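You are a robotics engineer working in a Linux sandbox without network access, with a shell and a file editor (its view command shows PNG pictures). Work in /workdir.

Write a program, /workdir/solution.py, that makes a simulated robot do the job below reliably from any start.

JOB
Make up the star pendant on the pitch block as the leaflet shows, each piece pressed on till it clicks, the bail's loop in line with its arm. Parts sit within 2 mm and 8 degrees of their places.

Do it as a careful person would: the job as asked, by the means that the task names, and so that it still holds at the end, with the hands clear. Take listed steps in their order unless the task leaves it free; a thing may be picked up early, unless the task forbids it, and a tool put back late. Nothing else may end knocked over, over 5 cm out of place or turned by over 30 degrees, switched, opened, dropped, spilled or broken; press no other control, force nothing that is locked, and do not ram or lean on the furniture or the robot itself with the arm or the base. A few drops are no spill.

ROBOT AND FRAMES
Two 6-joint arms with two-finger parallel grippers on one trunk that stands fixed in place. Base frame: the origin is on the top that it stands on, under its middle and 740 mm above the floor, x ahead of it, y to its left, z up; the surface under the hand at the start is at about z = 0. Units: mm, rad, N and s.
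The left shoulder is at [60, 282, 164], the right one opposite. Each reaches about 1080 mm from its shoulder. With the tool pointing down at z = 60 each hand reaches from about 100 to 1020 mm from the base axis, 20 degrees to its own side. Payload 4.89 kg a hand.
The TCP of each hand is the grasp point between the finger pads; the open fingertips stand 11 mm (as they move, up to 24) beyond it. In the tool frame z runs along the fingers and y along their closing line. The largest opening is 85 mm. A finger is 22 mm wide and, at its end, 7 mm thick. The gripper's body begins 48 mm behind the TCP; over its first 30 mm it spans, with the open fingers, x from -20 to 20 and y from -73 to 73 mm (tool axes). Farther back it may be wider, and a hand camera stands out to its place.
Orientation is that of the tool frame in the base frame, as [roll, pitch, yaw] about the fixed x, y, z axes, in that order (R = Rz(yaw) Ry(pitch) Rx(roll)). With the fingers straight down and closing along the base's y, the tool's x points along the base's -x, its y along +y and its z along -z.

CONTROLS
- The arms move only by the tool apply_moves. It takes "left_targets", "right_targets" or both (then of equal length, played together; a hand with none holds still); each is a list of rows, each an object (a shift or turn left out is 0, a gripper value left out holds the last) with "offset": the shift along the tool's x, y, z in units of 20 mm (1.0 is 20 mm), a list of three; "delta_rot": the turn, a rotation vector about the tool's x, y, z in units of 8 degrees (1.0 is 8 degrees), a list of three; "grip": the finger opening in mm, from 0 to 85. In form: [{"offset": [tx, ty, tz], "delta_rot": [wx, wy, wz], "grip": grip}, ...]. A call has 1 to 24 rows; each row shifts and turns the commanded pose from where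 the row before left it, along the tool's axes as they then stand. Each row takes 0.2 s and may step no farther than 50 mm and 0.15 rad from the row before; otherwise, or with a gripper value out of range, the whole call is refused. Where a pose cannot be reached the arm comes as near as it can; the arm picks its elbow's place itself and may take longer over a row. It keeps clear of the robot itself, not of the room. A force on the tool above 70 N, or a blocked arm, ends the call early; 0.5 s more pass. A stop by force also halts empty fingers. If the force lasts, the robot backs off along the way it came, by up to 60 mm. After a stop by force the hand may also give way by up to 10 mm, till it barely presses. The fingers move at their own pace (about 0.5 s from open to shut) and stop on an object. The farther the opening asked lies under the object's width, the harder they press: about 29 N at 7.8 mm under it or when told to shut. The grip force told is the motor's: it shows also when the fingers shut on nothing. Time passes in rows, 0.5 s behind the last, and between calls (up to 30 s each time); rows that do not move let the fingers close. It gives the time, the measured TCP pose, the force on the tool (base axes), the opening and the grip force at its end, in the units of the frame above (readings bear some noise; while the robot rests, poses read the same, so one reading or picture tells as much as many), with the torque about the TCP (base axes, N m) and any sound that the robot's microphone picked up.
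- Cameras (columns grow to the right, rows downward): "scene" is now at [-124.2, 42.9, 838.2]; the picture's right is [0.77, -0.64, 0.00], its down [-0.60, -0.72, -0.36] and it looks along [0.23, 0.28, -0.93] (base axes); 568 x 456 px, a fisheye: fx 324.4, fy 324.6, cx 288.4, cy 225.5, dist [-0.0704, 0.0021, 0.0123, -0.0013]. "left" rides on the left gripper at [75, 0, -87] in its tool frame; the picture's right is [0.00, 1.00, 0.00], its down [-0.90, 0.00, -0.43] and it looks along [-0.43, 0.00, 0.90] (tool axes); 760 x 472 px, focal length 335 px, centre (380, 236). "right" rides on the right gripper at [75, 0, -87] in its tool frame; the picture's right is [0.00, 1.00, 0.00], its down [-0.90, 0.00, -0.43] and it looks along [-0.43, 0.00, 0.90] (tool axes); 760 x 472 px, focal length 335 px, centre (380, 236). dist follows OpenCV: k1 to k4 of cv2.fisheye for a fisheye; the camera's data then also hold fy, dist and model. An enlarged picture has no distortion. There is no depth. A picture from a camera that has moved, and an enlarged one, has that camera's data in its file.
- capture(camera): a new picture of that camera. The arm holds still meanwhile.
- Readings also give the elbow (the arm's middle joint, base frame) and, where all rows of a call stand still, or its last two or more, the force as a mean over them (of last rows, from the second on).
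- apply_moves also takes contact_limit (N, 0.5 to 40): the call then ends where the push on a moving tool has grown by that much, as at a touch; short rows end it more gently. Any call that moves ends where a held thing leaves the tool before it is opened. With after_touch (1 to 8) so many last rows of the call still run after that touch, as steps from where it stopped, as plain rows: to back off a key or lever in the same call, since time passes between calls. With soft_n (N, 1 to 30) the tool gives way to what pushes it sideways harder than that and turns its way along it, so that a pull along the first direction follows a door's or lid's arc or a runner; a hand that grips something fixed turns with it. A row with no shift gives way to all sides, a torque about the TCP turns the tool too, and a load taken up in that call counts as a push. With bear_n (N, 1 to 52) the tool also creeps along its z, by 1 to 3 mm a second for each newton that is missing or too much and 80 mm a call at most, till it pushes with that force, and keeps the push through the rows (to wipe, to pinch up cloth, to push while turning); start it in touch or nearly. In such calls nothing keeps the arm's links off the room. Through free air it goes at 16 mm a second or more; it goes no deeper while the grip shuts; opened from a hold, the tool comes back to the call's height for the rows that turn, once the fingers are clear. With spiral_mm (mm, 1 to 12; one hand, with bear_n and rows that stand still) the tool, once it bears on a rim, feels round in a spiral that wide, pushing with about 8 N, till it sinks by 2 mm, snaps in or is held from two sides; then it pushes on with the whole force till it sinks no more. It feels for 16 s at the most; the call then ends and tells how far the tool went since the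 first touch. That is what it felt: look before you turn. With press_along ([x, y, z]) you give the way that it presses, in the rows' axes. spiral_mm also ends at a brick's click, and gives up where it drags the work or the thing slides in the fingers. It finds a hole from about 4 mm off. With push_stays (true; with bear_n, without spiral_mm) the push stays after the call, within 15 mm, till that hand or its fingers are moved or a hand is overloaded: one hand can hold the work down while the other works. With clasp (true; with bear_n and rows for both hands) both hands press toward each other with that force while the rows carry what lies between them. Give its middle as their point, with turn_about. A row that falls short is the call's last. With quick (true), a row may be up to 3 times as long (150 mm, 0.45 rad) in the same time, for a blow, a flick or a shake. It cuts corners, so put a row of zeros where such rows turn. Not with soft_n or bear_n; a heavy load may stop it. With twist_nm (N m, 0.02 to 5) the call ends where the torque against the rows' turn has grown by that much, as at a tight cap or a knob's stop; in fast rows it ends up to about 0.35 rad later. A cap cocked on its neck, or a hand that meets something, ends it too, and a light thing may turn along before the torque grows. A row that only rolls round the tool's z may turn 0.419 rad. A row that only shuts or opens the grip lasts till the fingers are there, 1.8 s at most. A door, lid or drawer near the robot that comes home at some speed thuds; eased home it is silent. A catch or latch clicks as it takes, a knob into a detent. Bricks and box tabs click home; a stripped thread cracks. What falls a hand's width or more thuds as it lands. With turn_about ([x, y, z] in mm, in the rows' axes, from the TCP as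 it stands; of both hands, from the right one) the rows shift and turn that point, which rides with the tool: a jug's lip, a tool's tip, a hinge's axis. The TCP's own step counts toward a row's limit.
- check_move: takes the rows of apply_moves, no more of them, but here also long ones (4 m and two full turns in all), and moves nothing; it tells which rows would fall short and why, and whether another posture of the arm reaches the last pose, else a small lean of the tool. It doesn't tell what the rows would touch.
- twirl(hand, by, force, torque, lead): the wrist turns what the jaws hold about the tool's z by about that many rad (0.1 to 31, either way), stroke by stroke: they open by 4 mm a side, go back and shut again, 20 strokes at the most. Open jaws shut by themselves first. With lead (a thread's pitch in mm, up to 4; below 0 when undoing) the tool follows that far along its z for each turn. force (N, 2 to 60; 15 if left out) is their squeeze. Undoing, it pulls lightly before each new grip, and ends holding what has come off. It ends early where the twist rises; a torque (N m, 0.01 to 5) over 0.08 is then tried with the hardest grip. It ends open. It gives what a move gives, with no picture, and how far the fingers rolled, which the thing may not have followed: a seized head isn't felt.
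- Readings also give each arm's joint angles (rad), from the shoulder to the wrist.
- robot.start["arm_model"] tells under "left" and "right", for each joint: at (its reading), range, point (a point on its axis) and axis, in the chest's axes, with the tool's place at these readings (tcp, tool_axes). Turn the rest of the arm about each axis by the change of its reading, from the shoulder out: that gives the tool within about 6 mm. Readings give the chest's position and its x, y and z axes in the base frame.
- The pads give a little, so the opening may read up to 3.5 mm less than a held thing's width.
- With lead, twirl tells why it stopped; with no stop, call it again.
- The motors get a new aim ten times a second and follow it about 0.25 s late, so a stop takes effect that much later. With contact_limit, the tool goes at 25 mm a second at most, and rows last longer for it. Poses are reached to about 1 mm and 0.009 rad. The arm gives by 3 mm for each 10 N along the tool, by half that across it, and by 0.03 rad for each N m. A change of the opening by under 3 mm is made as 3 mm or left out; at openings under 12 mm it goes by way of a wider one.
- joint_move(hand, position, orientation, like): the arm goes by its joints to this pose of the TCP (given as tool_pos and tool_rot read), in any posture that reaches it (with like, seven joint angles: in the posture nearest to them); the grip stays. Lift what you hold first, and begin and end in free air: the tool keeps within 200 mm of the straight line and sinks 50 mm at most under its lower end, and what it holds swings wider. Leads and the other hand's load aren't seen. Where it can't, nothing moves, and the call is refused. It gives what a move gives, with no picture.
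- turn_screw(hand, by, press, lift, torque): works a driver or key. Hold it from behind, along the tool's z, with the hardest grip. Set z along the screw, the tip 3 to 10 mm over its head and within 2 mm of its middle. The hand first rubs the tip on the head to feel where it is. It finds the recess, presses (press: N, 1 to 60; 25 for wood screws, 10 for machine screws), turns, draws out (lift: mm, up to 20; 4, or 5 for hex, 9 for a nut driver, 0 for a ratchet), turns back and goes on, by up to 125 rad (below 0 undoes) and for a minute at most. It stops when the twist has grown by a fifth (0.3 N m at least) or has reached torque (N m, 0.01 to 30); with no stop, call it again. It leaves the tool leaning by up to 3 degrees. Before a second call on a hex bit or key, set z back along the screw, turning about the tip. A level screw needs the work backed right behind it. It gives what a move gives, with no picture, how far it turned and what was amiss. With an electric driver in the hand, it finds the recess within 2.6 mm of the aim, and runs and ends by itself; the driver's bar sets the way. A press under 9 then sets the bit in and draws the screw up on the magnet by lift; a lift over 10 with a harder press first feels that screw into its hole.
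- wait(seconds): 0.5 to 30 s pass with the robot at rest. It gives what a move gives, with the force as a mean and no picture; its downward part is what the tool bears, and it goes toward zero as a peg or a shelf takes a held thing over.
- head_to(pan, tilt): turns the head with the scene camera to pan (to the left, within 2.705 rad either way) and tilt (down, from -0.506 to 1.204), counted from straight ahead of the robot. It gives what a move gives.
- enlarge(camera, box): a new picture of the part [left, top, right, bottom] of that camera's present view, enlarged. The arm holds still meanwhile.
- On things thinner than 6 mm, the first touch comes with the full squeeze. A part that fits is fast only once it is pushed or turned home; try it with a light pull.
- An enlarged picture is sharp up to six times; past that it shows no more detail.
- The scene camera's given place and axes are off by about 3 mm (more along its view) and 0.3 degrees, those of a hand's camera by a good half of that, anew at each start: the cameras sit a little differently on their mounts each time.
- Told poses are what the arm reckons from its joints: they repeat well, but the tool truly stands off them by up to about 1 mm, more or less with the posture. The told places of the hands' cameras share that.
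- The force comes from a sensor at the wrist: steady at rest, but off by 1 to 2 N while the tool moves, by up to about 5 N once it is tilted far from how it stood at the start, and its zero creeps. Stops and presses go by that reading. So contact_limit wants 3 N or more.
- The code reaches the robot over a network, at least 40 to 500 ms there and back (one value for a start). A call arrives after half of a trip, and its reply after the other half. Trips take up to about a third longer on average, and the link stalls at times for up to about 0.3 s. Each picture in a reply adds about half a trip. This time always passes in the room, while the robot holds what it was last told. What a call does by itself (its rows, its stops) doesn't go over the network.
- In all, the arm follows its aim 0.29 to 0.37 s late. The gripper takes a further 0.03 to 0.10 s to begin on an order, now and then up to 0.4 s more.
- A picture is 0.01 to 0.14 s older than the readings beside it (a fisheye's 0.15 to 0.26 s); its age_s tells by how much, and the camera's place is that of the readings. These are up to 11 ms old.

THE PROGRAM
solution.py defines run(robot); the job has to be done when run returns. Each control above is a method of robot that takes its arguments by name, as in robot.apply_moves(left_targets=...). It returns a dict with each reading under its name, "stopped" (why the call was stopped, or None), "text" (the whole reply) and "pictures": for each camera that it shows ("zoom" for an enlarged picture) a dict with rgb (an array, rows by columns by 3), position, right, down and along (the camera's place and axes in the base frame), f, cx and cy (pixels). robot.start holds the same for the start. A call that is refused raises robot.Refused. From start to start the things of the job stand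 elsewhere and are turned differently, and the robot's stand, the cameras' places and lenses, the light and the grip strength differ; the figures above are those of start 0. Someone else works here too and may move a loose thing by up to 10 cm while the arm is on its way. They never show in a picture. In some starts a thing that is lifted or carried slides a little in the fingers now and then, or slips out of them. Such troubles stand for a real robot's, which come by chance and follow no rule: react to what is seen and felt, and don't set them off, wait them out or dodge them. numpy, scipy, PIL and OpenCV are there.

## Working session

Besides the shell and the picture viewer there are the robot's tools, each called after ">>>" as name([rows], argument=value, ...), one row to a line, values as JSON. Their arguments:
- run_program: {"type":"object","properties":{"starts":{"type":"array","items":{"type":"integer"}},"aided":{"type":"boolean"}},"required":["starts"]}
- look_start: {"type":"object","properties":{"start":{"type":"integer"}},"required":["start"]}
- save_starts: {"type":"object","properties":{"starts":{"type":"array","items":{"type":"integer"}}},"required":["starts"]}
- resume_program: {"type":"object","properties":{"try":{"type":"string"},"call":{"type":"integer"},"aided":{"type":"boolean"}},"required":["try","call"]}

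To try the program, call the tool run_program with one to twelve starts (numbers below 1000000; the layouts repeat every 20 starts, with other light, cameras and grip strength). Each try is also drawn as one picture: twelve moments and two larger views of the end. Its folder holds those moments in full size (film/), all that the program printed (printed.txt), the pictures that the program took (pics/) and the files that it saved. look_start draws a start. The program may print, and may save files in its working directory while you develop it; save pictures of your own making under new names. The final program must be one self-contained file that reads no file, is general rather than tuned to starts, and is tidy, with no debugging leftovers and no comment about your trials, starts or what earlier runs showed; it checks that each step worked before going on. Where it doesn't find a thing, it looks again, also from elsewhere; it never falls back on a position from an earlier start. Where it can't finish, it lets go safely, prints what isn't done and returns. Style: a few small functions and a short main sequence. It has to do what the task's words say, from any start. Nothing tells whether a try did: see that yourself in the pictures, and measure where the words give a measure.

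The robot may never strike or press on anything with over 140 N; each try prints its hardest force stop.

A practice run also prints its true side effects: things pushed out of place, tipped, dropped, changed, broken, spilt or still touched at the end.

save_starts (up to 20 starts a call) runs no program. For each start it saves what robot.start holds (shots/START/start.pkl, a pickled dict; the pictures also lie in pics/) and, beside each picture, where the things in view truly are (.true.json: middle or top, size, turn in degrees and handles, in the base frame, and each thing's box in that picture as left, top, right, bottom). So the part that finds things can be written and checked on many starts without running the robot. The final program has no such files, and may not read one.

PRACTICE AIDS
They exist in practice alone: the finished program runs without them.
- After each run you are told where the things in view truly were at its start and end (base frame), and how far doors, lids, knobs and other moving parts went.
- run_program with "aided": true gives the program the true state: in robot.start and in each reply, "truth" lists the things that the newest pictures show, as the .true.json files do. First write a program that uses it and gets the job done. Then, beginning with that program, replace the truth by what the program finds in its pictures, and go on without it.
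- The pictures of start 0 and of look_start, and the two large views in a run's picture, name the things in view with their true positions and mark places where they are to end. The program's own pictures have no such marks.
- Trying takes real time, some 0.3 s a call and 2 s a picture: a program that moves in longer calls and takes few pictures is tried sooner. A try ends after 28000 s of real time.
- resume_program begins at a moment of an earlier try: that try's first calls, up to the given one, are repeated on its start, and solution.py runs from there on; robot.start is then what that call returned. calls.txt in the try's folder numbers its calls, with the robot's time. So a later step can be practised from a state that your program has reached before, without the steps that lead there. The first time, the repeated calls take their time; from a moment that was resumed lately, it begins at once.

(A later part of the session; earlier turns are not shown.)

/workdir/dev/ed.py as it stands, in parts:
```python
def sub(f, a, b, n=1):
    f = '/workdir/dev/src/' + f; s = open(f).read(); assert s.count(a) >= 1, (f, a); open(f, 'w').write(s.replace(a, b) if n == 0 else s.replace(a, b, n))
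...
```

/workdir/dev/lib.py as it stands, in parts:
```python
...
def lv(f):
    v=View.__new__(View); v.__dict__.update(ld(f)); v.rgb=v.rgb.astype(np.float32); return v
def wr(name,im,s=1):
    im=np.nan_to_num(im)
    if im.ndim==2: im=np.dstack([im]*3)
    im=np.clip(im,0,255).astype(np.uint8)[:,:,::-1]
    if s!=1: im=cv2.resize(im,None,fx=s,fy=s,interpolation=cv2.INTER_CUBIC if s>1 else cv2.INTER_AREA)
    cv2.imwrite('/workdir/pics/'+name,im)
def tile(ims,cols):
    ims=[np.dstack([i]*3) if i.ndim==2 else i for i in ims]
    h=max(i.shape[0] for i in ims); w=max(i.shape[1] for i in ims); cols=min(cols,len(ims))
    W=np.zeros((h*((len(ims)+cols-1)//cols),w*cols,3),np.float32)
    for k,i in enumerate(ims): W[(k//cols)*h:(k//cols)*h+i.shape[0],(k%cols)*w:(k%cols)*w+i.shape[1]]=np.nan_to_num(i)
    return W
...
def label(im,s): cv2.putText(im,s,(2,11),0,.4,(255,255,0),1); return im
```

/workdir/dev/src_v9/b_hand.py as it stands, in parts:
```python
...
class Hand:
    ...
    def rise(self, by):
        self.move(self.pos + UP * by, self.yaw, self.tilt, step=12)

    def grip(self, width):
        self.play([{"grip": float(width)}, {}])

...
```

View /workdir/pics/ends.png

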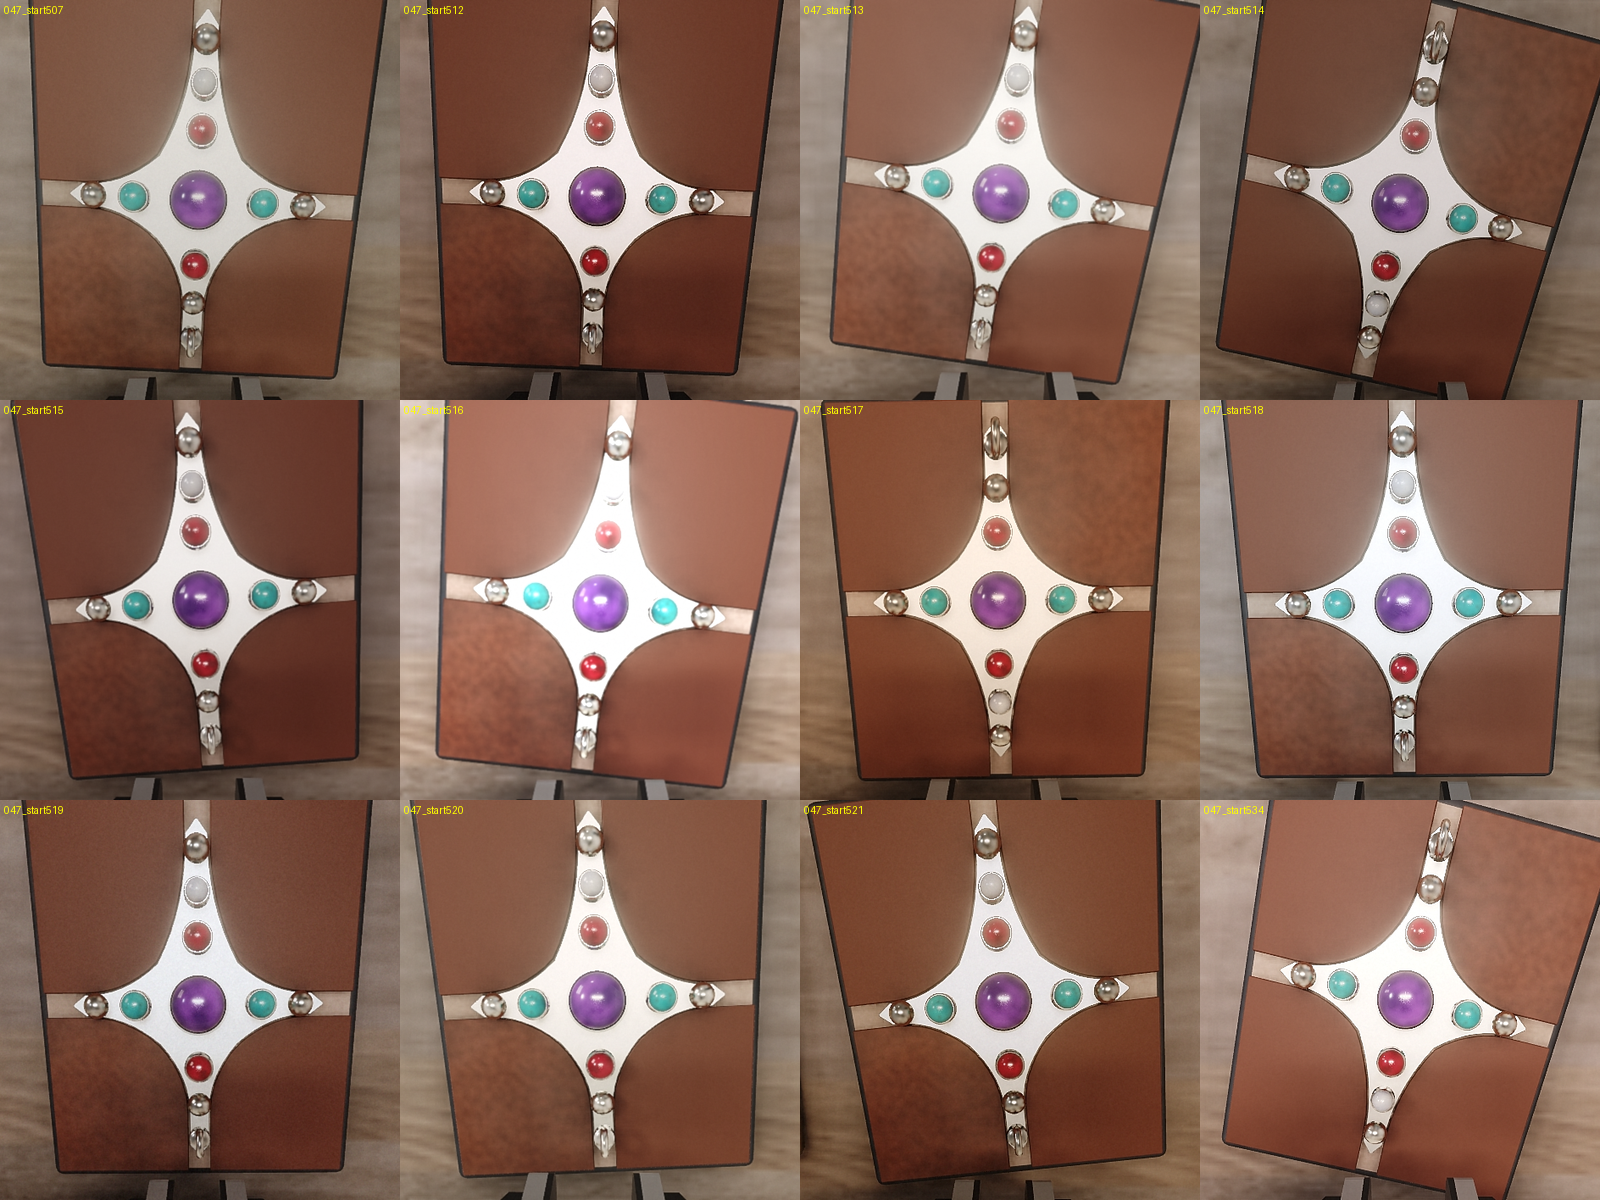

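>>> run_program(starts=[554,547,543,550,556,559], aided=true)

```text
start 554: the program ran to its end; ended at 264 s after 153 calls; force stops 0; side effects: none; picture: runs/048_start554/film.png
truly, at the start (base frame, mm): pitch block middle [313.0, 94.0, 12.0], turned 77.0 degrees; big silver star middle [307.0, 303.0, 17.0], turned -83.0 degrees; drilled silver ball middle [386.0, -45.0, 4.0], turned 1.0 degrees; leaflet middle [532.0, 55.0, 133.0], turned -90.0 degrees; plate tray middle [308.0, 304.0, 7.0], turned -83.0 degrees; stone tray middle [303.0, -125.0, 7.0], turned -90.0 degrees
truly, at the end (base frame, mm): pitch block middle [313.0, 93.0, 12.0], turned 77.0 degrees; big silver star middle [312.0, 93.0, 26.0], turned 77.0 degrees; amethyst middle [263.0, -165.0, 15.0], turned -90.0 degrees; garnet setting middle [283.0, -100.0, 12.0], turned -85.0 degrees; garnet setting middle [274.0, -22.0, 6.0], turned 140.0 degrees; turquoise setting middle [303.0, -146.0, 12.0], turned -90.0 degrees; turquoise setting middle [326.0, -185.0, 12.0], turned -69.0 degrees; moonstone setting middle [206.0, -43.0, 5.0], turned 150.0 degrees; drilled silver ball middle [251.0, -132.0, 10.0], turned -112.0 degrees; drilled silver ball middle [386.0, -45.0, 4.0], turned 1.0 degrees; drilled silver ball middle [332.0, -78.0, 10.0], turned 119.0 degrees; drilled silver ball middle [354.0, -227.0, 4.0], turned 19.0 degrees; bail middle [314.0, -19.0, 3.0], turned -88.0 degrees; stone tray middle [303.0, -125.0, 7.0], turned -90.0 degrees
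Trying again: star dropped on purpose
The pendant is made up.
calls 153 sim 264s real 192s

start 547: the program ran to its end; ended at 310 s after 162 calls; force stops 0; side effects: none; picture: runs/048_start547/film.png
truly, at the start (base frame, mm): pitch block middle [269.0, 104.0, 12.0], turned -93.0 degrees; big silver star middle [262.0, 272.0, 17.0], turned -84.0 degrees; leaflet middle [491.0, 36.0, 133.0], turned -97.0 degrees; plate tray middle [263.0, 273.0, 7.0], turned -84.0 degrees; stone tray middle [253.0, -125.0, 7.0], turned -90.0 degrees
truly, at the end (base frame, mm): pitch block middle [269.0, 104.0, 12.0], turned -93.0 degrees; big silver star middle [270.0, 104.0, 26.0], turned -92.0 degrees; amethyst middle [295.0, -167.0, 15.0], turned -159.0 degrees; garnet setting middle [255.0, -24.0, 6.0], turned -87.0 degrees; garnet setting middle [253.0, -54.0, 12.0], turned -151.0 degrees; turquoise setting middle [336.0, -205.0, 6.0], turned -127.0 degrees; turquoise setting middle [253.0, -188.0, 12.0], turned -90.0 degrees; moonstone setting middle [225.0, -65.0, 11.0], turned 8.0 degrees; drilled silver ball middle [335.0, -123.0, 4.0], turned 49.0 degrees; drilled silver ball middle [376.0, -20.0, 5.0], turned 11.0 degrees; drilled silver ball middle [289.0, -21.0, 4.0], turned -155.0 degrees; drilled silver ball middle [317.0, -23.0, 4.0], turned -33.0 degrees; bail middle [263.0, -95.0, 9.0], turned -177.0 degrees; stone tray middle [253.0, -125.0, 7.0], turned -90.0 degrees; leaflet middle [491.0, 36.0, 133.0], turned -97.0 degrees
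Trying again: star dropped on purpose
Trying again: the star is not where it was
The pendant is made up.
calls 162 sim 309s real 215s

start 543: the program ran to its end; ended at 214 s after 128 calls; force stops 0; side effects: none; picture: runs/048_start543/film.png
truly, at the start (base frame, mm): pitch block middle [298.0, 38.0, 12.0], turned -95.0 degrees; big silver star middle [307.0, 196.0, 17.0], turned -90.0 degrees; amethyst middle [269.0, -253.0, 15.0], turned 21.0 degrees; turquoise setting middle [395.0, -222.0, 6.0], turned -22.0 degrees; turquoise setting middle [380.0, -276.0, 6.0], turned -135.0 degrees; drilled silver ball middle [387.0, -74.0, 4.0], turned -75.0 degrees; drilled silver ball middle [383.0, -103.0, 4.0], turned -84.0 degrees; leaflet middle [538.0, 89.0, 133.0], turned -81.0 degrees; stone tray middle [303.0, -175.0, 7.0], turned -90.0 degrees; plate tray middle [308.0, 196.0, 7.0], turned -90.0 degrees
truly, at the end (base frame, mm): pitch block middle [298.0, 38.0, 12.0], turned -95.0 degrees; big silver star middle [299.0, 37.0, 26.0], turned -95.0 degrees; amethyst middle [269.0, -253.0, 15.0], turned 21.0 degrees; garnet setting middle [314.0, -60.0, 6.0], turned 141.0 degrees; garnet setting middle [303.0, -154.0, 12.0], turned -90.0 degrees; turquoise setting middle [395.0, -222.0, 6.0], turned -22.0 degrees; turquoise setting middle [380.0, -276.0, 6.0], turned -135.0 degrees; moonstone setting middle [221.0, -95.0, 5.0], turned 26.0 degrees; drilled silver ball middle [387.0, -74.0, 4.0], turned -75.0 degrees; drilled silver ball middle [250.0, -206.0, 10.0], turned -121.0 degrees; drilled silver ball middle [345.0, -196.0, 10.0], turned -90.0 degrees; drilled silver ball middle [383.0, -103.0, 4.0], turned -84.0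 degrees; bail middle [261.0, -154.0, 16.0], turned -90.0 degrees; stone tray middle [303.0, -175.0, 7.0], turned -90.0 degrees
Trying again: star dropped on purpose
The pendant is made up.
calls 128 sim 214s real 161s

start 550: the program ran to its end; ended at 188 s after 124 calls; force stops 0; side effects: none; picture: runs/048_start550/film.png
truly, at the start (base frame, mm): pitch block middle [307.0, 138.0, 12.0], turned -81.0 degrees; big silver star middle [293.0, 342.0, 17.0], turned -106.0 degrees; amethyst middle [259.0, -92.0, 15.0], turned -60.0 degrees; drilled silver ball middle [383.0, -142.0, 4.0], turned -137.0 degrees; leaflet middle [544.0, 82.0, 133.0], turned -98.0 degrees; plate tray middle [294.0, 342.0, 7.0], turned -106.0 degrees; stone tray middle [303.0, -75.0, 7.0], turned -90.0 degrees
truly, at the end (base frame, mm): pitch block middle [307.0, 138.0, 12.0], turned -81.0 degrees; big silver star middle [308.0, 138.0, 26.0], turned -81.0 degrees; amethyst middle [259.0, -92.0, 15.0], turned -60.0 degrees; garnet setting middle [249.0, 27.0, 6.0], turned -52.0 degrees; garnet setting middle [303.0, -54.0, 12.0], turned -90.0 degrees; turquoise setting middle [338.0, -108.0, 12.0], turned 100.0 degrees; turquoise setting middle [303.0, -138.0, 12.0], turned -90.0 degrees; moonstone setting middle [277.0, 6.0, 11.0], turned -1.0 degrees; drilled silver ball middle [365.0, -72.0, 10.0], turned -104.0 degrees; drilled silver ball middle [383.0, -142.0, 4.0], turned -137.0 degrees; drilled silver ball middle [338.0, 29.0, 4.0], turned -58.0 degrees; drilled silver ball middle [219.0, -113.0, 4.0], turned -104.0 degrees; bail middle [209.0, -6.0, 3.0], turned 78.0 degrees; stone tray middle [303.0, -75.0, 7.0], turned -90.0 degrees
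Trying again: stopped in row 5 (right hand): the held thing left the tool; the commanded pose is now the measured one
The pendant is made up.
calls 124 sim 188s real 131s

start 556: the program ran to its end; ended at 211 s after 129 calls; force stops 0; side effects: none; picture: runs/048_start556/film.png
truly, at the start (base frame, mm): pitch block middle [318.0, 146.0, 12.0], turned -97.0 degrees; big silver star middle [296.0, 337.0, 17.0], turned -89.0 degrees; amethyst middle [180.0, -124.0, 9.0], turned -164.0 degrees; leaflet middle [527.0, 109.0, 133.0], turned -88.0 degrees; plate tray middle [297.0, 337.0, 7.0], turned -89.0 degrees; stone tray middle [303.0, -75.0, 7.0], turned -90.0 degrees
truly, at the end (base frame, mm): pitch block middle [317.0, 146.0, 12.0], turned -97.0 degrees; big silver star middle [318.0, 146.0, 26.0], turned -97.0 degrees; amethyst middle [180.0, -124.0, 9.0], turned -164.0 degrees; garnet setting middle [270.0, -33.0, 12.0], turned 52.0 degrees; garnet setting middle [255.0, -63.0, 12.0], turned 172.0 degrees; turquoise setting middle [362.0, -86.0, 12.0], turned 167.0 degrees; turquoise setting middle [243.0, -156.0, 12.0], turned -130.0 degrees; moonstone setting middle [255.0, 26.0, 5.0], turned 2.0 degrees; drilled silver ball middle [326.0, -103.0, 10.0], turned -104.0 degrees; drilled silver ball middle [282.0, -143.0, 10.0], turned 113.0 degrees; drilled silver ball middle [332.0, -129.0, 10.0], turned -160.0 degrees; drilled silver ball middle [259.0, -98.0, 10.0], turned -124.0 degrees; bail middle [221.0, 0.0, 3.0], turned 11.0 degrees; stone tray middle [303.0, -75.0, 7.0], turned -90.0 degrees
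Trying again: star dropped on purpose
The pendant is made up.
calls 129 sim 211s real 152s

start 559: the program ran to its end; ended at 365 s after 237 calls; force stops 0; side effects: none; picture: runs/048_start559/film.png
truly, at the start (base frame, mm): pitch block middle [278.0, 95.0, 12.0], turned -90.0 degrees; big silver star middle [269.0, 275.0, 17.0], turned -82.0 degrees; leaflet middle [488.0, 35.0, 133.0], turned -95.0 degrees
truly, at the end (base frame, mm): pitch block middle [278.0, 95.0, 12.0], turned -90.0 degrees; big silver star middle [318.0, 264.0, 12.0], turned 11.0 degrees; plate tray middle [270.0, 276.0, 7.0], turned -82.0 degrees; leaflet middle [488.0, 35.0, 133.0], turned -95.0 degrees; stone tray middle [253.0, -125.0, 7.0], turned -90.0 degrees
Trying again: star dropped on purpose
Trying again: the star is not where it was
Trying again: the star is not where it was
Trying again: the fingers did not get the star's bezel
Trying again: the fingers did not get the star's bezel
Trying again: the fingers did not get the star's bezel
Trying again: the fingers did not get the star's bezel
Stopped: the star could not be seated in the recess
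Not fitted: amethyst, garnet, garnet, turquoise, turquoise, moonstone, ball, ball, ball, ball, bail
calls 237 sim 365s real 290s
```

```bash
cd /workdir/dev; cp final_v9.py ../solution.py; L=../runs/048_start559/log.txt; awk '/dropped on purpose/{f=1} f' $L | tr -s ' ' | grep -v -e 'grip 3' | cut -c1-170 | head -75; cat > q15.py <<'E'
from lib import *
fs=sorted(glob.glob('/workdir/runs/048_start559/v*.pk'))[19:]
wr('w.png',tile([label(cv2.resize(lv(f).rgb,(456,283),interpolation=cv2.INTER_AREA),f[-7:-3]) for f in fs[:20]],4))
E
python q15.py
```

```text
Trying again: star dropped on purpose
#75 t112 search_block right
 look v0078 x1.0
 search_outline -> ([278.89 93.17 23.7 -89.54], 0.81)
#78 t117 search_star
 look v0081 x1.0
 search_outline -> ([ 274.68 167.88 14.3 -111. ], 0.89)
#81 t120 measure_star
 look v0084 x1.7
 look v0087 x1.5
 fit_outline -> ([ 275.09 169.39 20.06 -110.87 -23.43 -0.57], 0.89)
 fit_outline -> ([275.16 169.44 20.67 69.16 -23.9 0.67], 0.54)
 fit_outline -> ([279.47 95.06 23.7 -89.57], 0.24)
#87 t130 lift_star
 #96 r {'contact_limit': 3.5} pos [274.7, 180.7, 44.6] F [-0.2, 1.1, 1.8] w 31.6 
 #97 r grip 15 pos [274.5, 180.5, 44.5] F [-0.4, 1.2, 1.2] w 23.6 
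 look v0098 x1.5
 fit_outline -> ([ 274.54 169.28 20.06 -110.89 -23.43 -0.57], 0.79)
#99 t143 lay_star [ 0.63 0.28 26.89] -202.33
 look v0102 x1.5
 fit_outline -> ([279.02 94.47 23.7 -89.39], 0.51)
 #105 r {'contact_limit': 3.5} pos [279.0, 95.8, 57.2] F [0.2, 0.2, -0.8] w 23.6 
 #106 r {'contact_limit': 3.5} pos [279.3, 95.1, 50.0] F [-0.6, 0.6, -1.2] w 23.6 13: TOUCH 
 #107 r {'bear_n': 15, 'spiral_mm': 2} pos [278.9, 94.4, 47.5] F [-0.2, 0.3, 0.7] w 23.6 4: it sank and bears again, or is held from two sides 
#109 t170 measure_star
 look v0112 x1.7
 look v0115 x1.5
 fit_outline -> ([278.88 94.33 23.87 -89.61 6.48 -0.39], 0.50)
 fit_outline -> ([279.17 94.17 26.5 90.93 5.2 4.32], 0.31)
Trying again: the star is not where it was
#116 t183 search_block right
 look v0119 x1.0
 search_outline -> ([277.5 93.57 23.7 -89.39], 0.78)
#119 t188 search_star
 look v0122 x1.0
 search_outline -> ([ 638.85 -273.92 14.3 -132. ], 0.57)
 look v0125 x1.0
 search_outline -> ([547.63 6.47 14.3 -99. ], 0.51)
 look v0128 x1.0
 search_outline -> ([757.37 186.57 14.3 87. ], 0.54)
 look v0131 x1.0
 search_outline -> ([279.74 94.73 14.3 -90. ], 0.94)
#131 t205 measure_star
 look v0134 x1.7
 look v0137 x1.5
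 fit_outline -> ([279.14 94.41 23.61 -89.54 6.12 -0.51], 0.52)
 fit_outline -> ([279.49 94.67 25.1 91. 2.78 4.46], 0.32)
Trying again: the star is not where it was
#138 t218 search_block right
 look v0141 x1.0
 search_outline -> ([277.92 92.55 23.7 -89.39], 0.78)
#141 t223 search_star
 look v0144 x1.0
 search_outline -> ([ 640.77 -275.98 14.3 -132. ], 0.57)
 #146 r pos [237.3, 93.8, 319.8] F [0.3, 0.1, 0.1] w 32.8 heard: thud
 look v0147 x1.0
 search_outline -> ([ 315.12 258.66 14.3 -168. ], 0.89)
#147 t230 measure_star
 look v0150 x1.7
 look v0153 x1.5
 fit_outline -> ([ 316.04 259. 16.39 -170.63 -3.87 0.18], 0.98)
 fit_outline -> ([316.28 258.97 16.06 9.36 8.28 2.19], 0.41)
 fit_outline -> ([279.86 92.58 23.7 -89.15], 0.09)
#153 t241 lift_star
 #160 r {'contact_limit': 3.5} pos [316.0, 259.3, 42.3] F [0.2, 0.5, -0.1] w 32.8 
 #161 r grip 15 pos [316.0, 259.3, 42.3] F [0.1, 0.3, -0.2] w 14.8 
Trying again: the fingers did not get the star's bezel
#164 t256 search_block right
 look v0168 x1.0
 search_outline -> ([278.95 92.51 23.7 -89.39], 0.86)
#168 t263 search_star
 look v0171 x1.0
 search_outline -> ([ 316.19 257.79 14.3 -171. ], 0.95)
#171 t266 measure_star
 look v0174 x1.7
```

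View /workdir/pics/w.png

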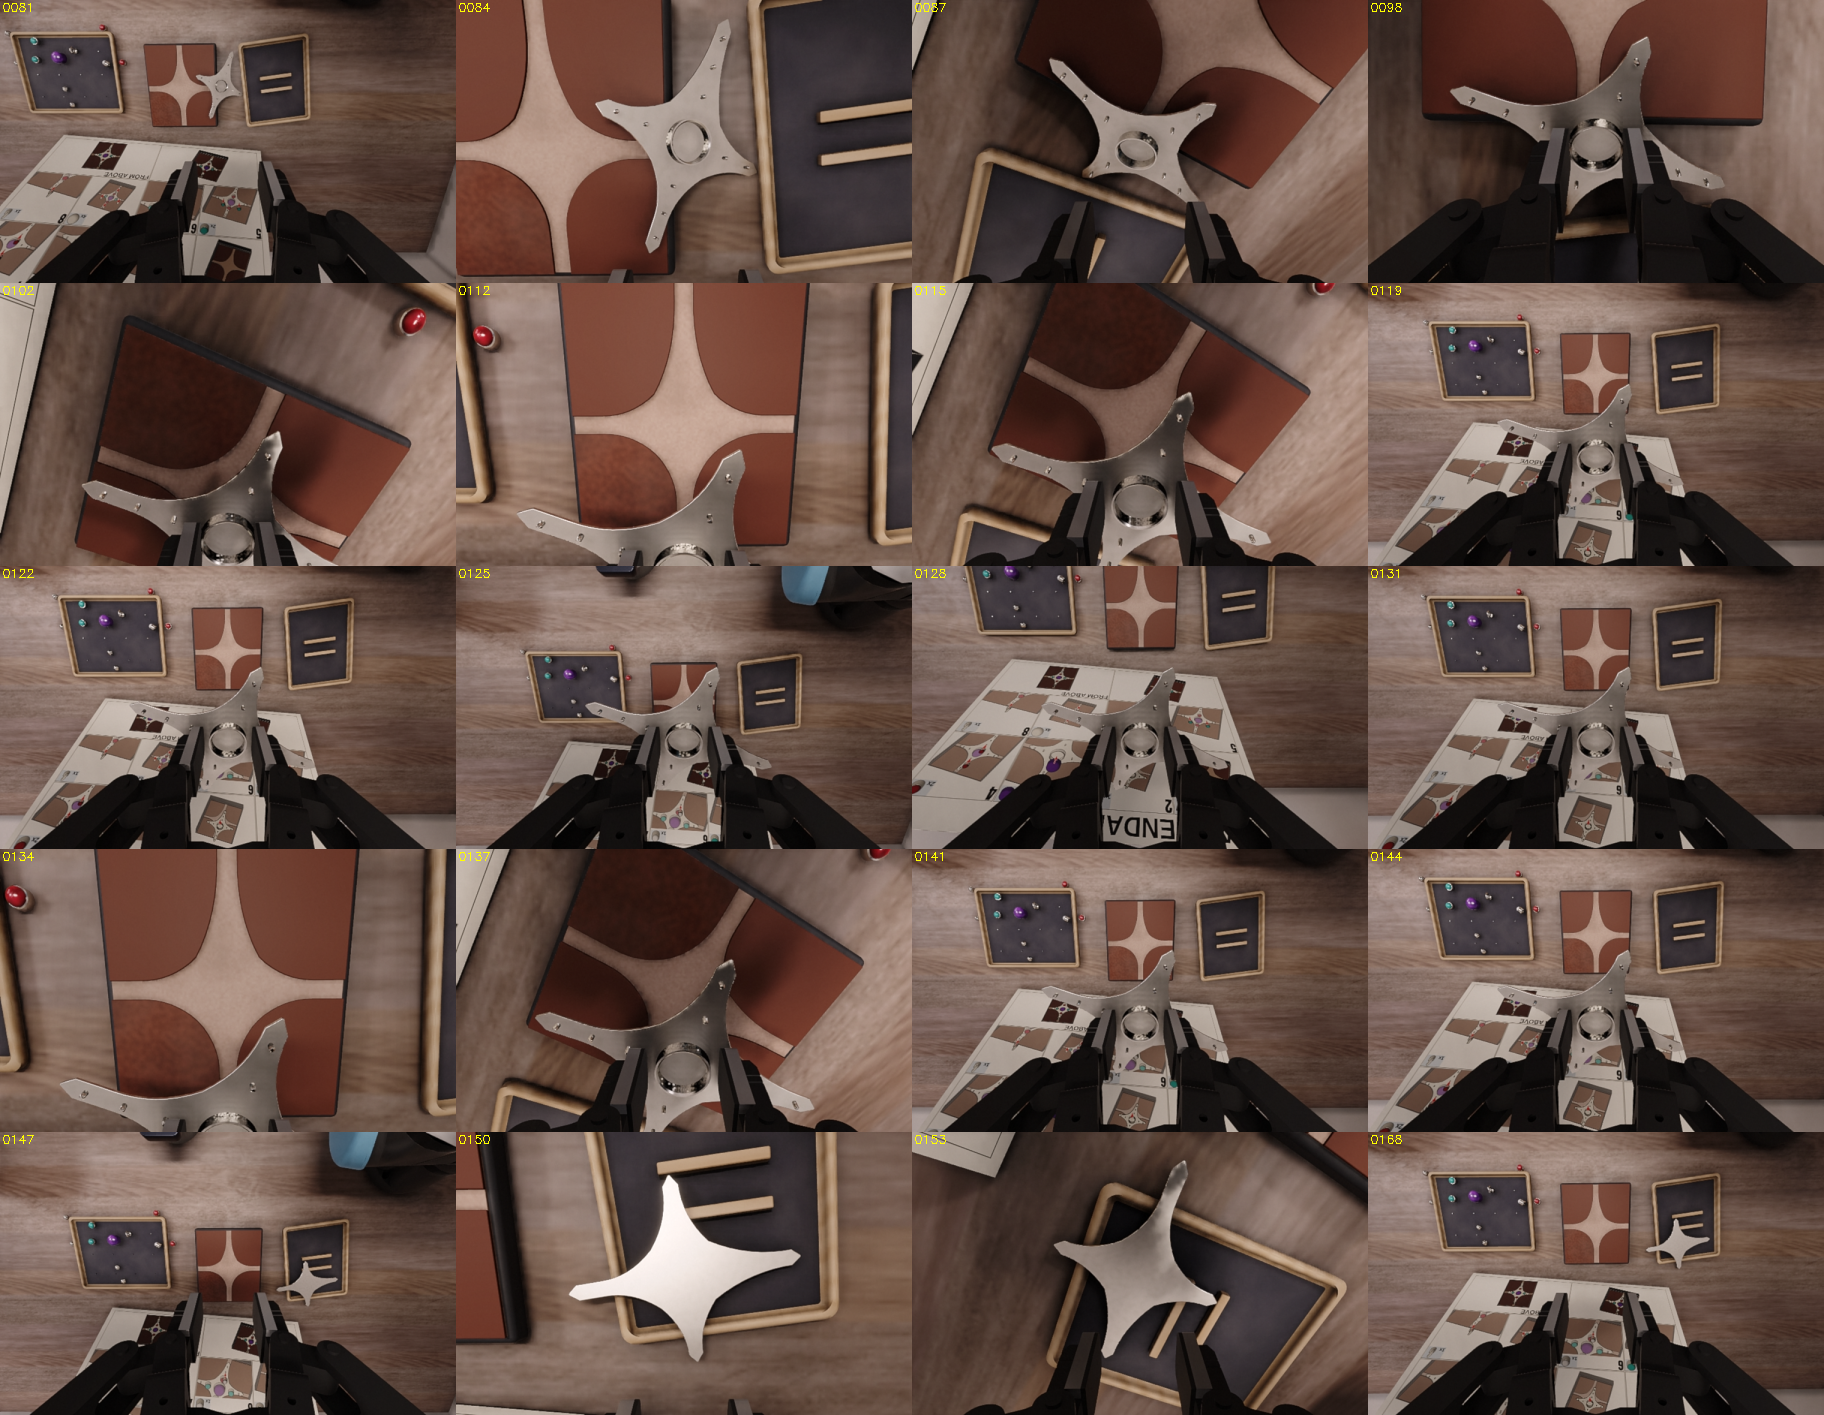

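```bash
cd /workdir/dev; cmp final_v9.py ../solution.py && echo same; wc -l ../solution.py; ls src; cat src/i_star.py
```

```text
same
1277 ../solution.py
a_head.py
b_hand.py
c_outline.py
d_shapes.py
e_bench.py
f_looking.py
g_grasps.py
h_steps.py
i_star.py
j_main.py
zdev.py
# The star

def search_star(bench):
    """Look from high above for a star that was moved or has slipped; the empty recess has the same shape."""
    centre = (bench.star[:3] + bench.block[:3]) / 2
    for shift, least in ((0, 10), (-100, 10), (80, 10), (0, 0)):
        view = bench.view(bench.right, centre + [shift, 0, 0], 400, 10, 1, 0, 10)
        bench.star, score = search_outline(view, STAR, STAR_ON_TRAY_Z, range(-180, 180, 3), around=bench.block, least=least)
        if score > 0.6 and local(bench.leaflet, bench.star[:3])[0] < 0:
            return


def measure_star(bench):
    """Measure the star, however it lies; returns whether that is on the recess's floor."""
    hand, point = bench.right, bench.star[:3]
    views = [bench.view(hand, point, 200, 10, 1.7, 0, 10), bench.view(hand, point, 180, 20, 1.5, 120)]
    star, share = fit_either_way(views, STAR, bench.star, reaches=(6.0, 4.0, 3.0, 1.5, 0.6), loose=True)
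    if share < (0.68 if apart(star, bench.block) < 3 else 0.45):
        raise Setback("the star is not where it was")
    bench.star = star
    block, share = fit_outline(views, RECESS_ENDS, bench.block, depth=1.5, reaches=(2.5, 1.2, 0.6))
    return share > 0.45 and apart(star, block) < 0.8 and abs(wrap(star[3] - block[3])) < 0.9 and star[2] < STAR_Z + 0.6


def lift_star(bench):
    """Take the star by its bezel; returns where its origin is in the hand and its yaw from the hand's."""
    hand, point, normal, at = bench.right, bench.star[:3], axes_of(bench.star)[:, 2], pad_point(0, -1.3, 25)
    heading, tip = np.degrees([np.arctan2(normal[1], normal[0]), np.arccos(normal[2])])
    level = [((bench.star[3] + 45) % 90 + more, 0) for more in (90, 0, -90)]
    leaning = [(hand.wound(heading, point), tip), (hand.wound(heading + 180, point), -tip)]
    over_block, swing = bench.block[:3] + UP * 35, bench.block[3] - bench.star[3]
    hand.grip(32)
    bench.travel(hand, *(Aim(point + normal * 25, yaw, tilt, at) for yaw, tilt in leaning * int(tip > 4) + level
                         if bench.route(hand, Aim(over_block, hand.wound(yaw + swing, over_block), 0, at))))
    if hand.lower(point, at) < 4.5:
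        hand.grip(15)
    if not hand.holds() or abs(hand.width - 24) > 3.5:
        hand.grip(36)
        hand.rise(40)
        raise Setback("the fingers did not get the star's bezel")
    star, _ = fit_outline([hand.look(point, 1.5)], STAR, bench.star, reaches=(2.5, 1.2, 0.6))
    at = hand.rot.T @ (star[:3] - hand.pos)
    hand.rise(50)
    return at, star[3] - hand.yaw


def lay_star(bench, at, twist):
    """Measure the recess from above it and lay the held star in."""
    hand = bench.right
    for _ in range(4):
        point = bench.block[:3]
        bench.travel(hand, Aim(point + UP * 35, hand.wound(bench.block[3] - twist, point), 0, at))
        block, share = fit_outline([hand.look_down(1.5)], RECESS, bench.block, depth=1.5)
        if share < 0.28:
            search_block(bench, hand)
            continue
        bench.block = block
        if apart(block, point) < 3:
            break
    bench.star = np.r_[bench.block[:2], STAR_Z, bench.block[3]]
    bench.travel(hand, Aim(bench.star[:3] + UP * 20, hand.wound(bench.block[3] - twist, point), 0, at))
    hand.lower(bench.star[:3] + UP * 6, at, 5)
    hand.lower(bench.star[:3] - UP * 2, at, 0.7)
    hand.play([{}] * 4, bear_n=15, spiral_mm=2)
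    hand.grip(33)
    hand.rise(40)


def seat_star(bench):
    """See to it that the star lies in the recess."""
    lost = False
    for _ in range(8):
        try:
            if lost:
                bench.right.let_go()
                search_block(bench, bench.right)
                search_star(bench)
            lost = False
            if measure_star(bench):
                bench.star = np.r_[bench.star[:2], STAR_Z, bench.star[3]]
                return
            lay_star(bench, *lift_star(bench))
        except Setback as setback:
            print("Trying again:", setback)
            lost = True
    raise Failure("the star could not be seated in the recess")
```

```bash
cd /workdir/dev; cat e32.py; cat build.sh; ls -d /workdir/*/ | head -30; d=$(ls -d /workdir/*/048*559* 2>/dev/null | head -1); echo $d; cat $d/printed.txt | cut -c1-220 | head -70
```

```text
_lay = lay_star
def lay_star(bench, at, twist):
    if G.get('dropped'): return _lay(bench, at, twist)
    G['dropped'] = True
    rng = np.random.default_rng(int(abs(bench.right.mount).sum() * 1e5))
    p = bench.star[:3] + (bench.block[:3] - bench.star[:3]) * rng.uniform(0.3, 0.9); p[2] = 50
    bench.travel(bench.right, Aim(p, bench.right.yaw + rng.uniform(-30, 30), 0, at)); bench.right.grip(40)
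    raise Setback('star dropped on purpose')
LEAFLET_STEPS_ALL = LEAFLET_STEPS
def fit_in(bench, *step): pass
#!/bin/bash
cd /workdir/dev; cat src/[a-y]_*.py src/zdev.py "$@" > ../solution.py; python -m py_compile ../solution.py
/workdir/__pycache__/
/workdir/dev/
/workdir/pics/
/workdir/runs/
/workdir/shots/
/workdir/start0/
/workdir/runs/048_start559
Trying again: star dropped on purpose
Trying again: the star is not where it was
Trying again: the star is not where it was
Trying again: the fingers did not get the star's bezel
Trying again: the fingers did not get the star's bezel
Trying again: the fingers did not get the star's bezel
Trying again: the fingers did not get the star's bezel
Stopped: the star could not be seated in the recess
Not fitted: amethyst, garnet, garnet, turquoise, turquoise, moonstone, ball, ball, ball, ball, bail
calls 237 sim 365s real 290s
```

```bash
cd /workdir/dev; cat src/a_head.py src/b_hand.py | head -330
```

```text
"""Make up the star pendant on the pitch block.

Lengths are in mm and angles in degrees. A pose is (x, y, z, yaw) in the base frame. The star's own
frame has its origin in the bezel and its y toward the bail. A piece's origin is the middle of its base.
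"""
import re
from collections import namedtuple

import cv2
import numpy as np
from scipy import ndimage, optimize
from scipy.spatial.transform import Rotation

LEAFLET_STEPS = [("amethyst", 0, 0), ("garnet", 0, 25), ("garnet", 0, -25), ("turquoise", 25, 0), ("turquoise", -25, 0),
                 ("moonstone", 0, -41), ("ball", 0, 41), ("ball", 41, 0), ("ball", -41, 0), ("ball", 0, -56),
                 ("bail", 0, 55.5)]
FELT_Z, STAR_ON_TRAY_Z, PITCH_Z, STAR_Z = 6.0, 14.3, 23.7, 24.2
UP = np.array([0.0, 0.0, 1.0])
CAMERA_AT = np.array([75.0, 0.0, -87.0])
CAMERA_AXES = Rotation.from_euler("zy", [90, -25.5], degrees=True).as_matrix()

Aim = namedtuple("Aim", "point yaw tilt at", defaults=(0.0, 0.0, np.zeros(3)))
Spot = namedtuple("Spot", "colour point strength")
Piece = namedtuple("Piece", "kind base heading tip")
Grasp = namedtuple("Grasp", "point yaw tilt at width")


class Setback(Exception):
    """A step went wrong and may be tried again; the message says how."""


class Failure(Exception):
    """The job cannot go on."""


def turn(axis, degrees):
    return Rotation.from_euler(axis, degrees, degrees=True).as_matrix()


def unit(v):
    return v / np.linalg.norm(v, axis=-1, keepdims=True)


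def wrap(angle):
    return (angle + 180) % 360 - 180


def apart(a, b):
    """The level distance between points."""
    return np.linalg.norm(np.asarray(a)[..., :2] - np.asarray(b)[..., :2], axis=-1)


def axes_of(pose):
    """The pose of a thing that does not lie level has two more numbers: its rotation vector about x and y."""
    return Rotation.from_rotvec(np.r_[pose, 0, 0, 0][4:7], degrees=True).as_matrix() @ turn("z", pose[3])


def placed(pose, points):
    """Points of a thing with this pose, in the base frame."""
    return np.asarray(points, float) @ axes_of(pose).T + pose[:3]


def lean(heading, tip):
    """Axes of a piece that is tipped by `tip` toward `heading`."""
    return turn("z", heading) @ turn("y", tip)


def attitude(yaw, tilt=0.0):
    """Tool axes: fingers down, then leant so that the camera rises, then turned about the vertical."""
    return lean(yaw, tilt) * [-1, 1, -1]


def tool_pose(point, yaw, tilt, at):
    """The TCP's position and axes when the tool's point `at` is at `point`."""
    return point - attitude(yaw, tilt) @ at, attitude(yaw, tilt)


def pad_point(x, depth, width, y=0.0):
    """The tool point that lies `depth` behind the fingertips at this opening."""
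    return np.array([x, y, np.sqrt(57.5 ** 2 - (width / 2 - 5.7) ** 2) - 33.0 - depth])


def sight_point(distance, aside):
    """The tool point at this distance from the camera, `aside` degrees from the tool's z toward the fingers."""
    return CAMERA_AT + turn("y", -aside) @ UP * distance


# Hands and their cameras

class View:
    """A picture of a hand camera. Its pose is taken from the tool's, so that eye and fingers err alike."""

    def __init__(self, picture, hand):
        self.rgb = picture["rgb"].astype(np.float32)
        self.f, self.centre = picture["f"], np.array([picture["cx"], picture["cy"]]) - 0.5
        self.told_axes, self.told_origin = hand.rot @ CAMERA_AXES, hand.where(CAMERA_AT)
        self.correct(hand.mount)

    def correct(self, mount):
        self.origin = self.told_origin + self.told_axes @ mount[:3]
        self.axes = self.told_axes @ Rotation.from_rotvec(mount[3:], degrees=True).as_matrix()

    def project(self, points):
        q = (points - self.origin) @ self.axes
        return self.centre + self.f * q[..., :2] / q[..., 2:]

    def lift(self, pixels, z):
        """The points at height z that these pixels show."""
        rays = (pixels - self.centre) / self.f @ self.axes[:, :2].T + self.axes[:, 2]
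        return self.origin + rays * ((z - self.origin[2]) / rays[..., 2])[..., None]

    def sample(self, image, points):
        pixels = self.project(points).astype(np.float32)
        return cv2.remap(image, pixels, None, cv2.INTER_LINEAR, borderValue=(np.nan,) * 3)

    def plan(self, z, reach, step):
        """A level grid round the picture's middle (x grows with the column, y with the row) and its colours."""
        steps = np.arange(-reach, reach, step)
        grid = self.lift(np.array([380, 236]), z) + np.dstack([*np.meshgrid(steps, steps), np.zeros((len(steps),) * 2)])
        return grid, self.sample(self.rgb, grid)


class Hand:
    """One arm. Moves name a point `at` of the tool and the place where it is to go."""

    def __init__(self, robot, side):
        self.robot, self.side = robot, side
        self.foot = np.array(robot.start["arm_model"][side]["point"][0][:2])
        self.mount, self.lag, self.clicked, self.yaw = np.zeros(6), np.zeros(3), False, 0.0
        self.read(robot.start)
        self.asked = self.yaw, self.tilt

    def read(self, reply):
        self.pos = np.array(reply[self.side + "_tool_pos"], float)
        self.rot = Rotation.from_euler("xyz", reply[self.side + "_tool_rot"]).as_matrix()
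        self.yaw += wrap(np.degrees(np.arctan2(-self.rot[0, 1], self.rot[1, 1])) - self.yaw)
        self.tilt = np.degrees(np.arctan2(self.rot[2, 0], -self.rot[2, 2]))
        self.width, self.squeeze = reply[self.side + "_width"], reply[self.side + "_gripper_force"]
        self.force = np.array(reply[self.side + "_ft_force"], float)
        self.clicked |= bool(re.search("heard:.*(snap|click)", reply["text"]))

    def where(self, at):
        return self.pos + self.rot @ at

    def bearing(self, point):
        """The yaw that is the middle of the wrist's range at this point."""
        x, y = point[:2] - self.foot
        return np.degrees(np.arctan2(y, x) + np.sign(self.foot[1]) * np.arcsin(133 / max(np.hypot(x, y), 133)))

    def wound(self, yaw, point):
        """The same yaw, counted within the wrist's range."""
        return self.bearing(point) + wrap(yaw - self.bearing(point))

    def path(self, aims, step=40.0, turn_step=7.0):
        """Poses of the TCP, as (position, axes), on straight legs through these aims."""
        poses, yaw, tilt = [(self.pos, self.rot)], self.yaw, self.tilt
        for aim in aims:
            pos, rot = poses[-1]
            slant = Rotation.from_matrix(attitude(yaw, tilt).T @ rot).as_rotvec()
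            start, end = np.r_[pos + rot @ aim.at, yaw, tilt, slant], np.r_[aim.point, aim.yaw, aim.tilt, 0, 0, 0]
            swing = np.linalg.norm((end - start)[3:5]) + np.degrees(np.linalg.norm(slant))
            way = np.linalg.norm((end - start)[:3]) + np.radians(swing) * np.linalg.norm(aim.at)
            for station in np.linspace(start, end, int(max(way / step, swing / turn_step)) + 2)[1:]:
                rot = attitude(*station[3:5]) @ Rotation.from_rotvec(station[5:]).as_matrix()
                poses.append((station[:3] - rot @ aim.at, rot))
            yaw, tilt = aim.yaw, aim.tilt
        return poses[1:]

    def rows(self, poses):
        """Rows count from the commanded pose, which leads the measured one by `lag`."""
        return [{"offset": list(rot.T @ (new_pos - pos) / 20),
                 "delta_rot": list(Rotation.from_matrix(rot.T @ new_rot).as_rotvec(degrees=True) / 8)}
                for (pos, rot), (new_pos, new_rot) in zip([(self.pos + self.lag, self.rot)] + poses, poses)]

    def reaches(self, *aims):
        rows = self.rows(self.path(aims, 150, 40))[:24]
        return "fall short" not in self.robot.check_move(**{self.side + "_targets": rows})["text"]

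    def play(self, rows, **options):
        """Run rows; returns why they were stopped, if they were."""
        for first in range(0, len(rows), 24):
            reply = self.robot.apply_moves(**{self.side + "_targets": rows[first:first + 24]}, **options)
            self.read(reply)
            if reply["stopped"]:
                return reply["stopped"]

    def follow(self, aims, step=40.0, **options):
        poses = self.path(aims, step)
        stopped = self.play(self.rows(poses) + [{}], **options)
        short = poses[-1][0] - self.pos
        self.asked, self.lag = aims[-1][1:3], 0.7 * short * (not stopped and np.linalg.norm(short) < 2)
        return stopped

    def move(self, point, yaw=None, tilt=None, at=np.zeros(3), step=40.0, **options):
        """A yaw or tilt that is left out stays as it was last asked."""
        yaw, tilt = (old if new is None else new for old, new in zip(self.asked, (yaw, tilt)))
        return self.follow([Aim(np.asarray(point, float), yaw, tilt, at)], step, **options)

    def lower(self, point, at, step=2.0, yaw=None):
        """Go down gently till something is touched; returns how far above the point that was."""
        self.move(point, yaw, at=at, step=step, contact_limit=3.5)
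        return self.where(at)[2] - point[2]

    def press(self, forces, idle):
        """Bear down in steps till a click is heard, and yield to what pushes sideways; `idle` is the force in free air."""
        for force in forces:
            if not self.clicked:
                give = np.clip((self.force - idle) / 5, -1.2, 1.2) * [1, 1, 0]
                self.play([{"offset": list(self.rot.T @ give / 20)}] + [{}] * 4, bear_n=force)
        self.play([{}] * 4, bear_n=max(idle[2], 0) + 3)

    def rise(self, by):
        self.move(self.pos + UP * by, self.yaw, self.tilt, step=12)

    def grip(self, width):
        self.play([{"grip": float(width)}, {}])

    def holds(self):
        return self.width > 1.5 and self.squeeze > 5

    def let_go(self):
        """Lower what the hand holds onto whatever is below it, open and rise."""
        if self.holds():
            self.lower(self.pos * [1, 1, 0], np.zeros(3), 4)
            self.grip(min(self.width + 10, 85))
        self.rise(60)

    def look(self, point, zoom):
        """An enlarged picture centred on `point`, as far as the camera's field allows."""
        q = (point - self.where(CAMERA_AT)) @ self.rot @ CAMERA_AXES
        size = np.array([760, 472])
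        half = size / 2 / zoom
        centre = np.clip(size / 2 + 335 * q[:2] / q[2], half, size - half)
        box = [int(round(v)) for v in (*(centre - half), *(centre + half))]
        return View(self.robot.enlarge(camera=self.side, box=box)["pictures"]["zoom"], self)

    def look_down(self, zoom):
        return self.look(self.where(CAMERA_AT) - UP * 100, zoom)
```

```bash
cd /workdir/dev; python - <<'E'
from ed import sub
sub('i_star.py', "    hand.grip(33)\n    hand.rise(40)\n", "    between_pegs = abs(twist % 90 - 45) < 10\n    hand.grip(33 if between_pegs else 28)\n    hand.rise(40)\n")
E
diff -r src src_v9; ./build.sh e32.py
```

```text
diff -r src/i_star.py src_v9/i_star.py
65,66c65
<     between_pegs = abs(twist % 90 - 45) < 10
<     hand.grip(33 if between_pegs else 28)
---
>     hand.grip(33)
```

>>> run_program(starts=[559], aided=true)

```text
start 559: the program ran to its end; ended at 197 s after 123 calls; force stops 0; side effects: none; picture: runs/049_start559/film.png
truly, at the start (base frame, mm): pitch block middle [278.0, 95.0, 12.0], turned -90.0 degrees; big silver star middle [269.0, 275.0, 17.0], turned -82.0 degrees; leaflet middle [488.0, 35.0, 133.0], turned -95.0 degrees
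truly, at the end (base frame, mm): pitch block middle [278.0, 95.0, 12.0], turned -90.0 degrees; big silver star middle [279.0, 95.0, 26.0], turned -90.0 degrees; amethyst middle [223.0, -136.0, 15.0], turned 5.0 degrees; garnet setting middle [231.0, -20.0, 6.0], turned 50.0 degrees; turquoise setting middle [226.0, -181.0, 12.0], turned 70.0 degrees; turquoise setting middle [194.0, -175.0, 12.0], turned 171.0 degrees; moonstone setting middle [233.0, -50.0, 11.0], turned -127.0 degrees; drilled silver ball middle [232.0, -227.0, 4.0], turned -144.0 degrees; drilled silver ball middle [280.0, -139.0, 10.0], turned 43.0 degrees; drilled silver ball middle [310.0, -131.0, 10.0], turned -154.0 degrees; bail middle [211.0, -104.0, 16.0], turned -90.0 degrees; stone tray middle [253.0, -125.0, 7.0], turned -90.0 degrees; leaflet middle [488.0, 35.0, 133.0], turned -95.0 degrees
Trying again: star dropped on purpose
The pendant is made up.
calls 123 sim 197s real 144s
```

```bash
cd /workdir/dev; cat src/[a-y]_*.py > final_v10.py; cp final_v10.py ../solution.py; cp -r src src_v10; python -m py_compile ../solution.py; diff final_v9.py final_v10.py; grep -n "open(\|truth\|pickle\|imwrite\|G\[" ../solution.py
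```

```text
1232c1232,1233
<     hand.grip(33)
---
>     between_pegs = abs(twist % 90 - 45) < 10
>     hand.grip(33 if between_pegs else 28)
```

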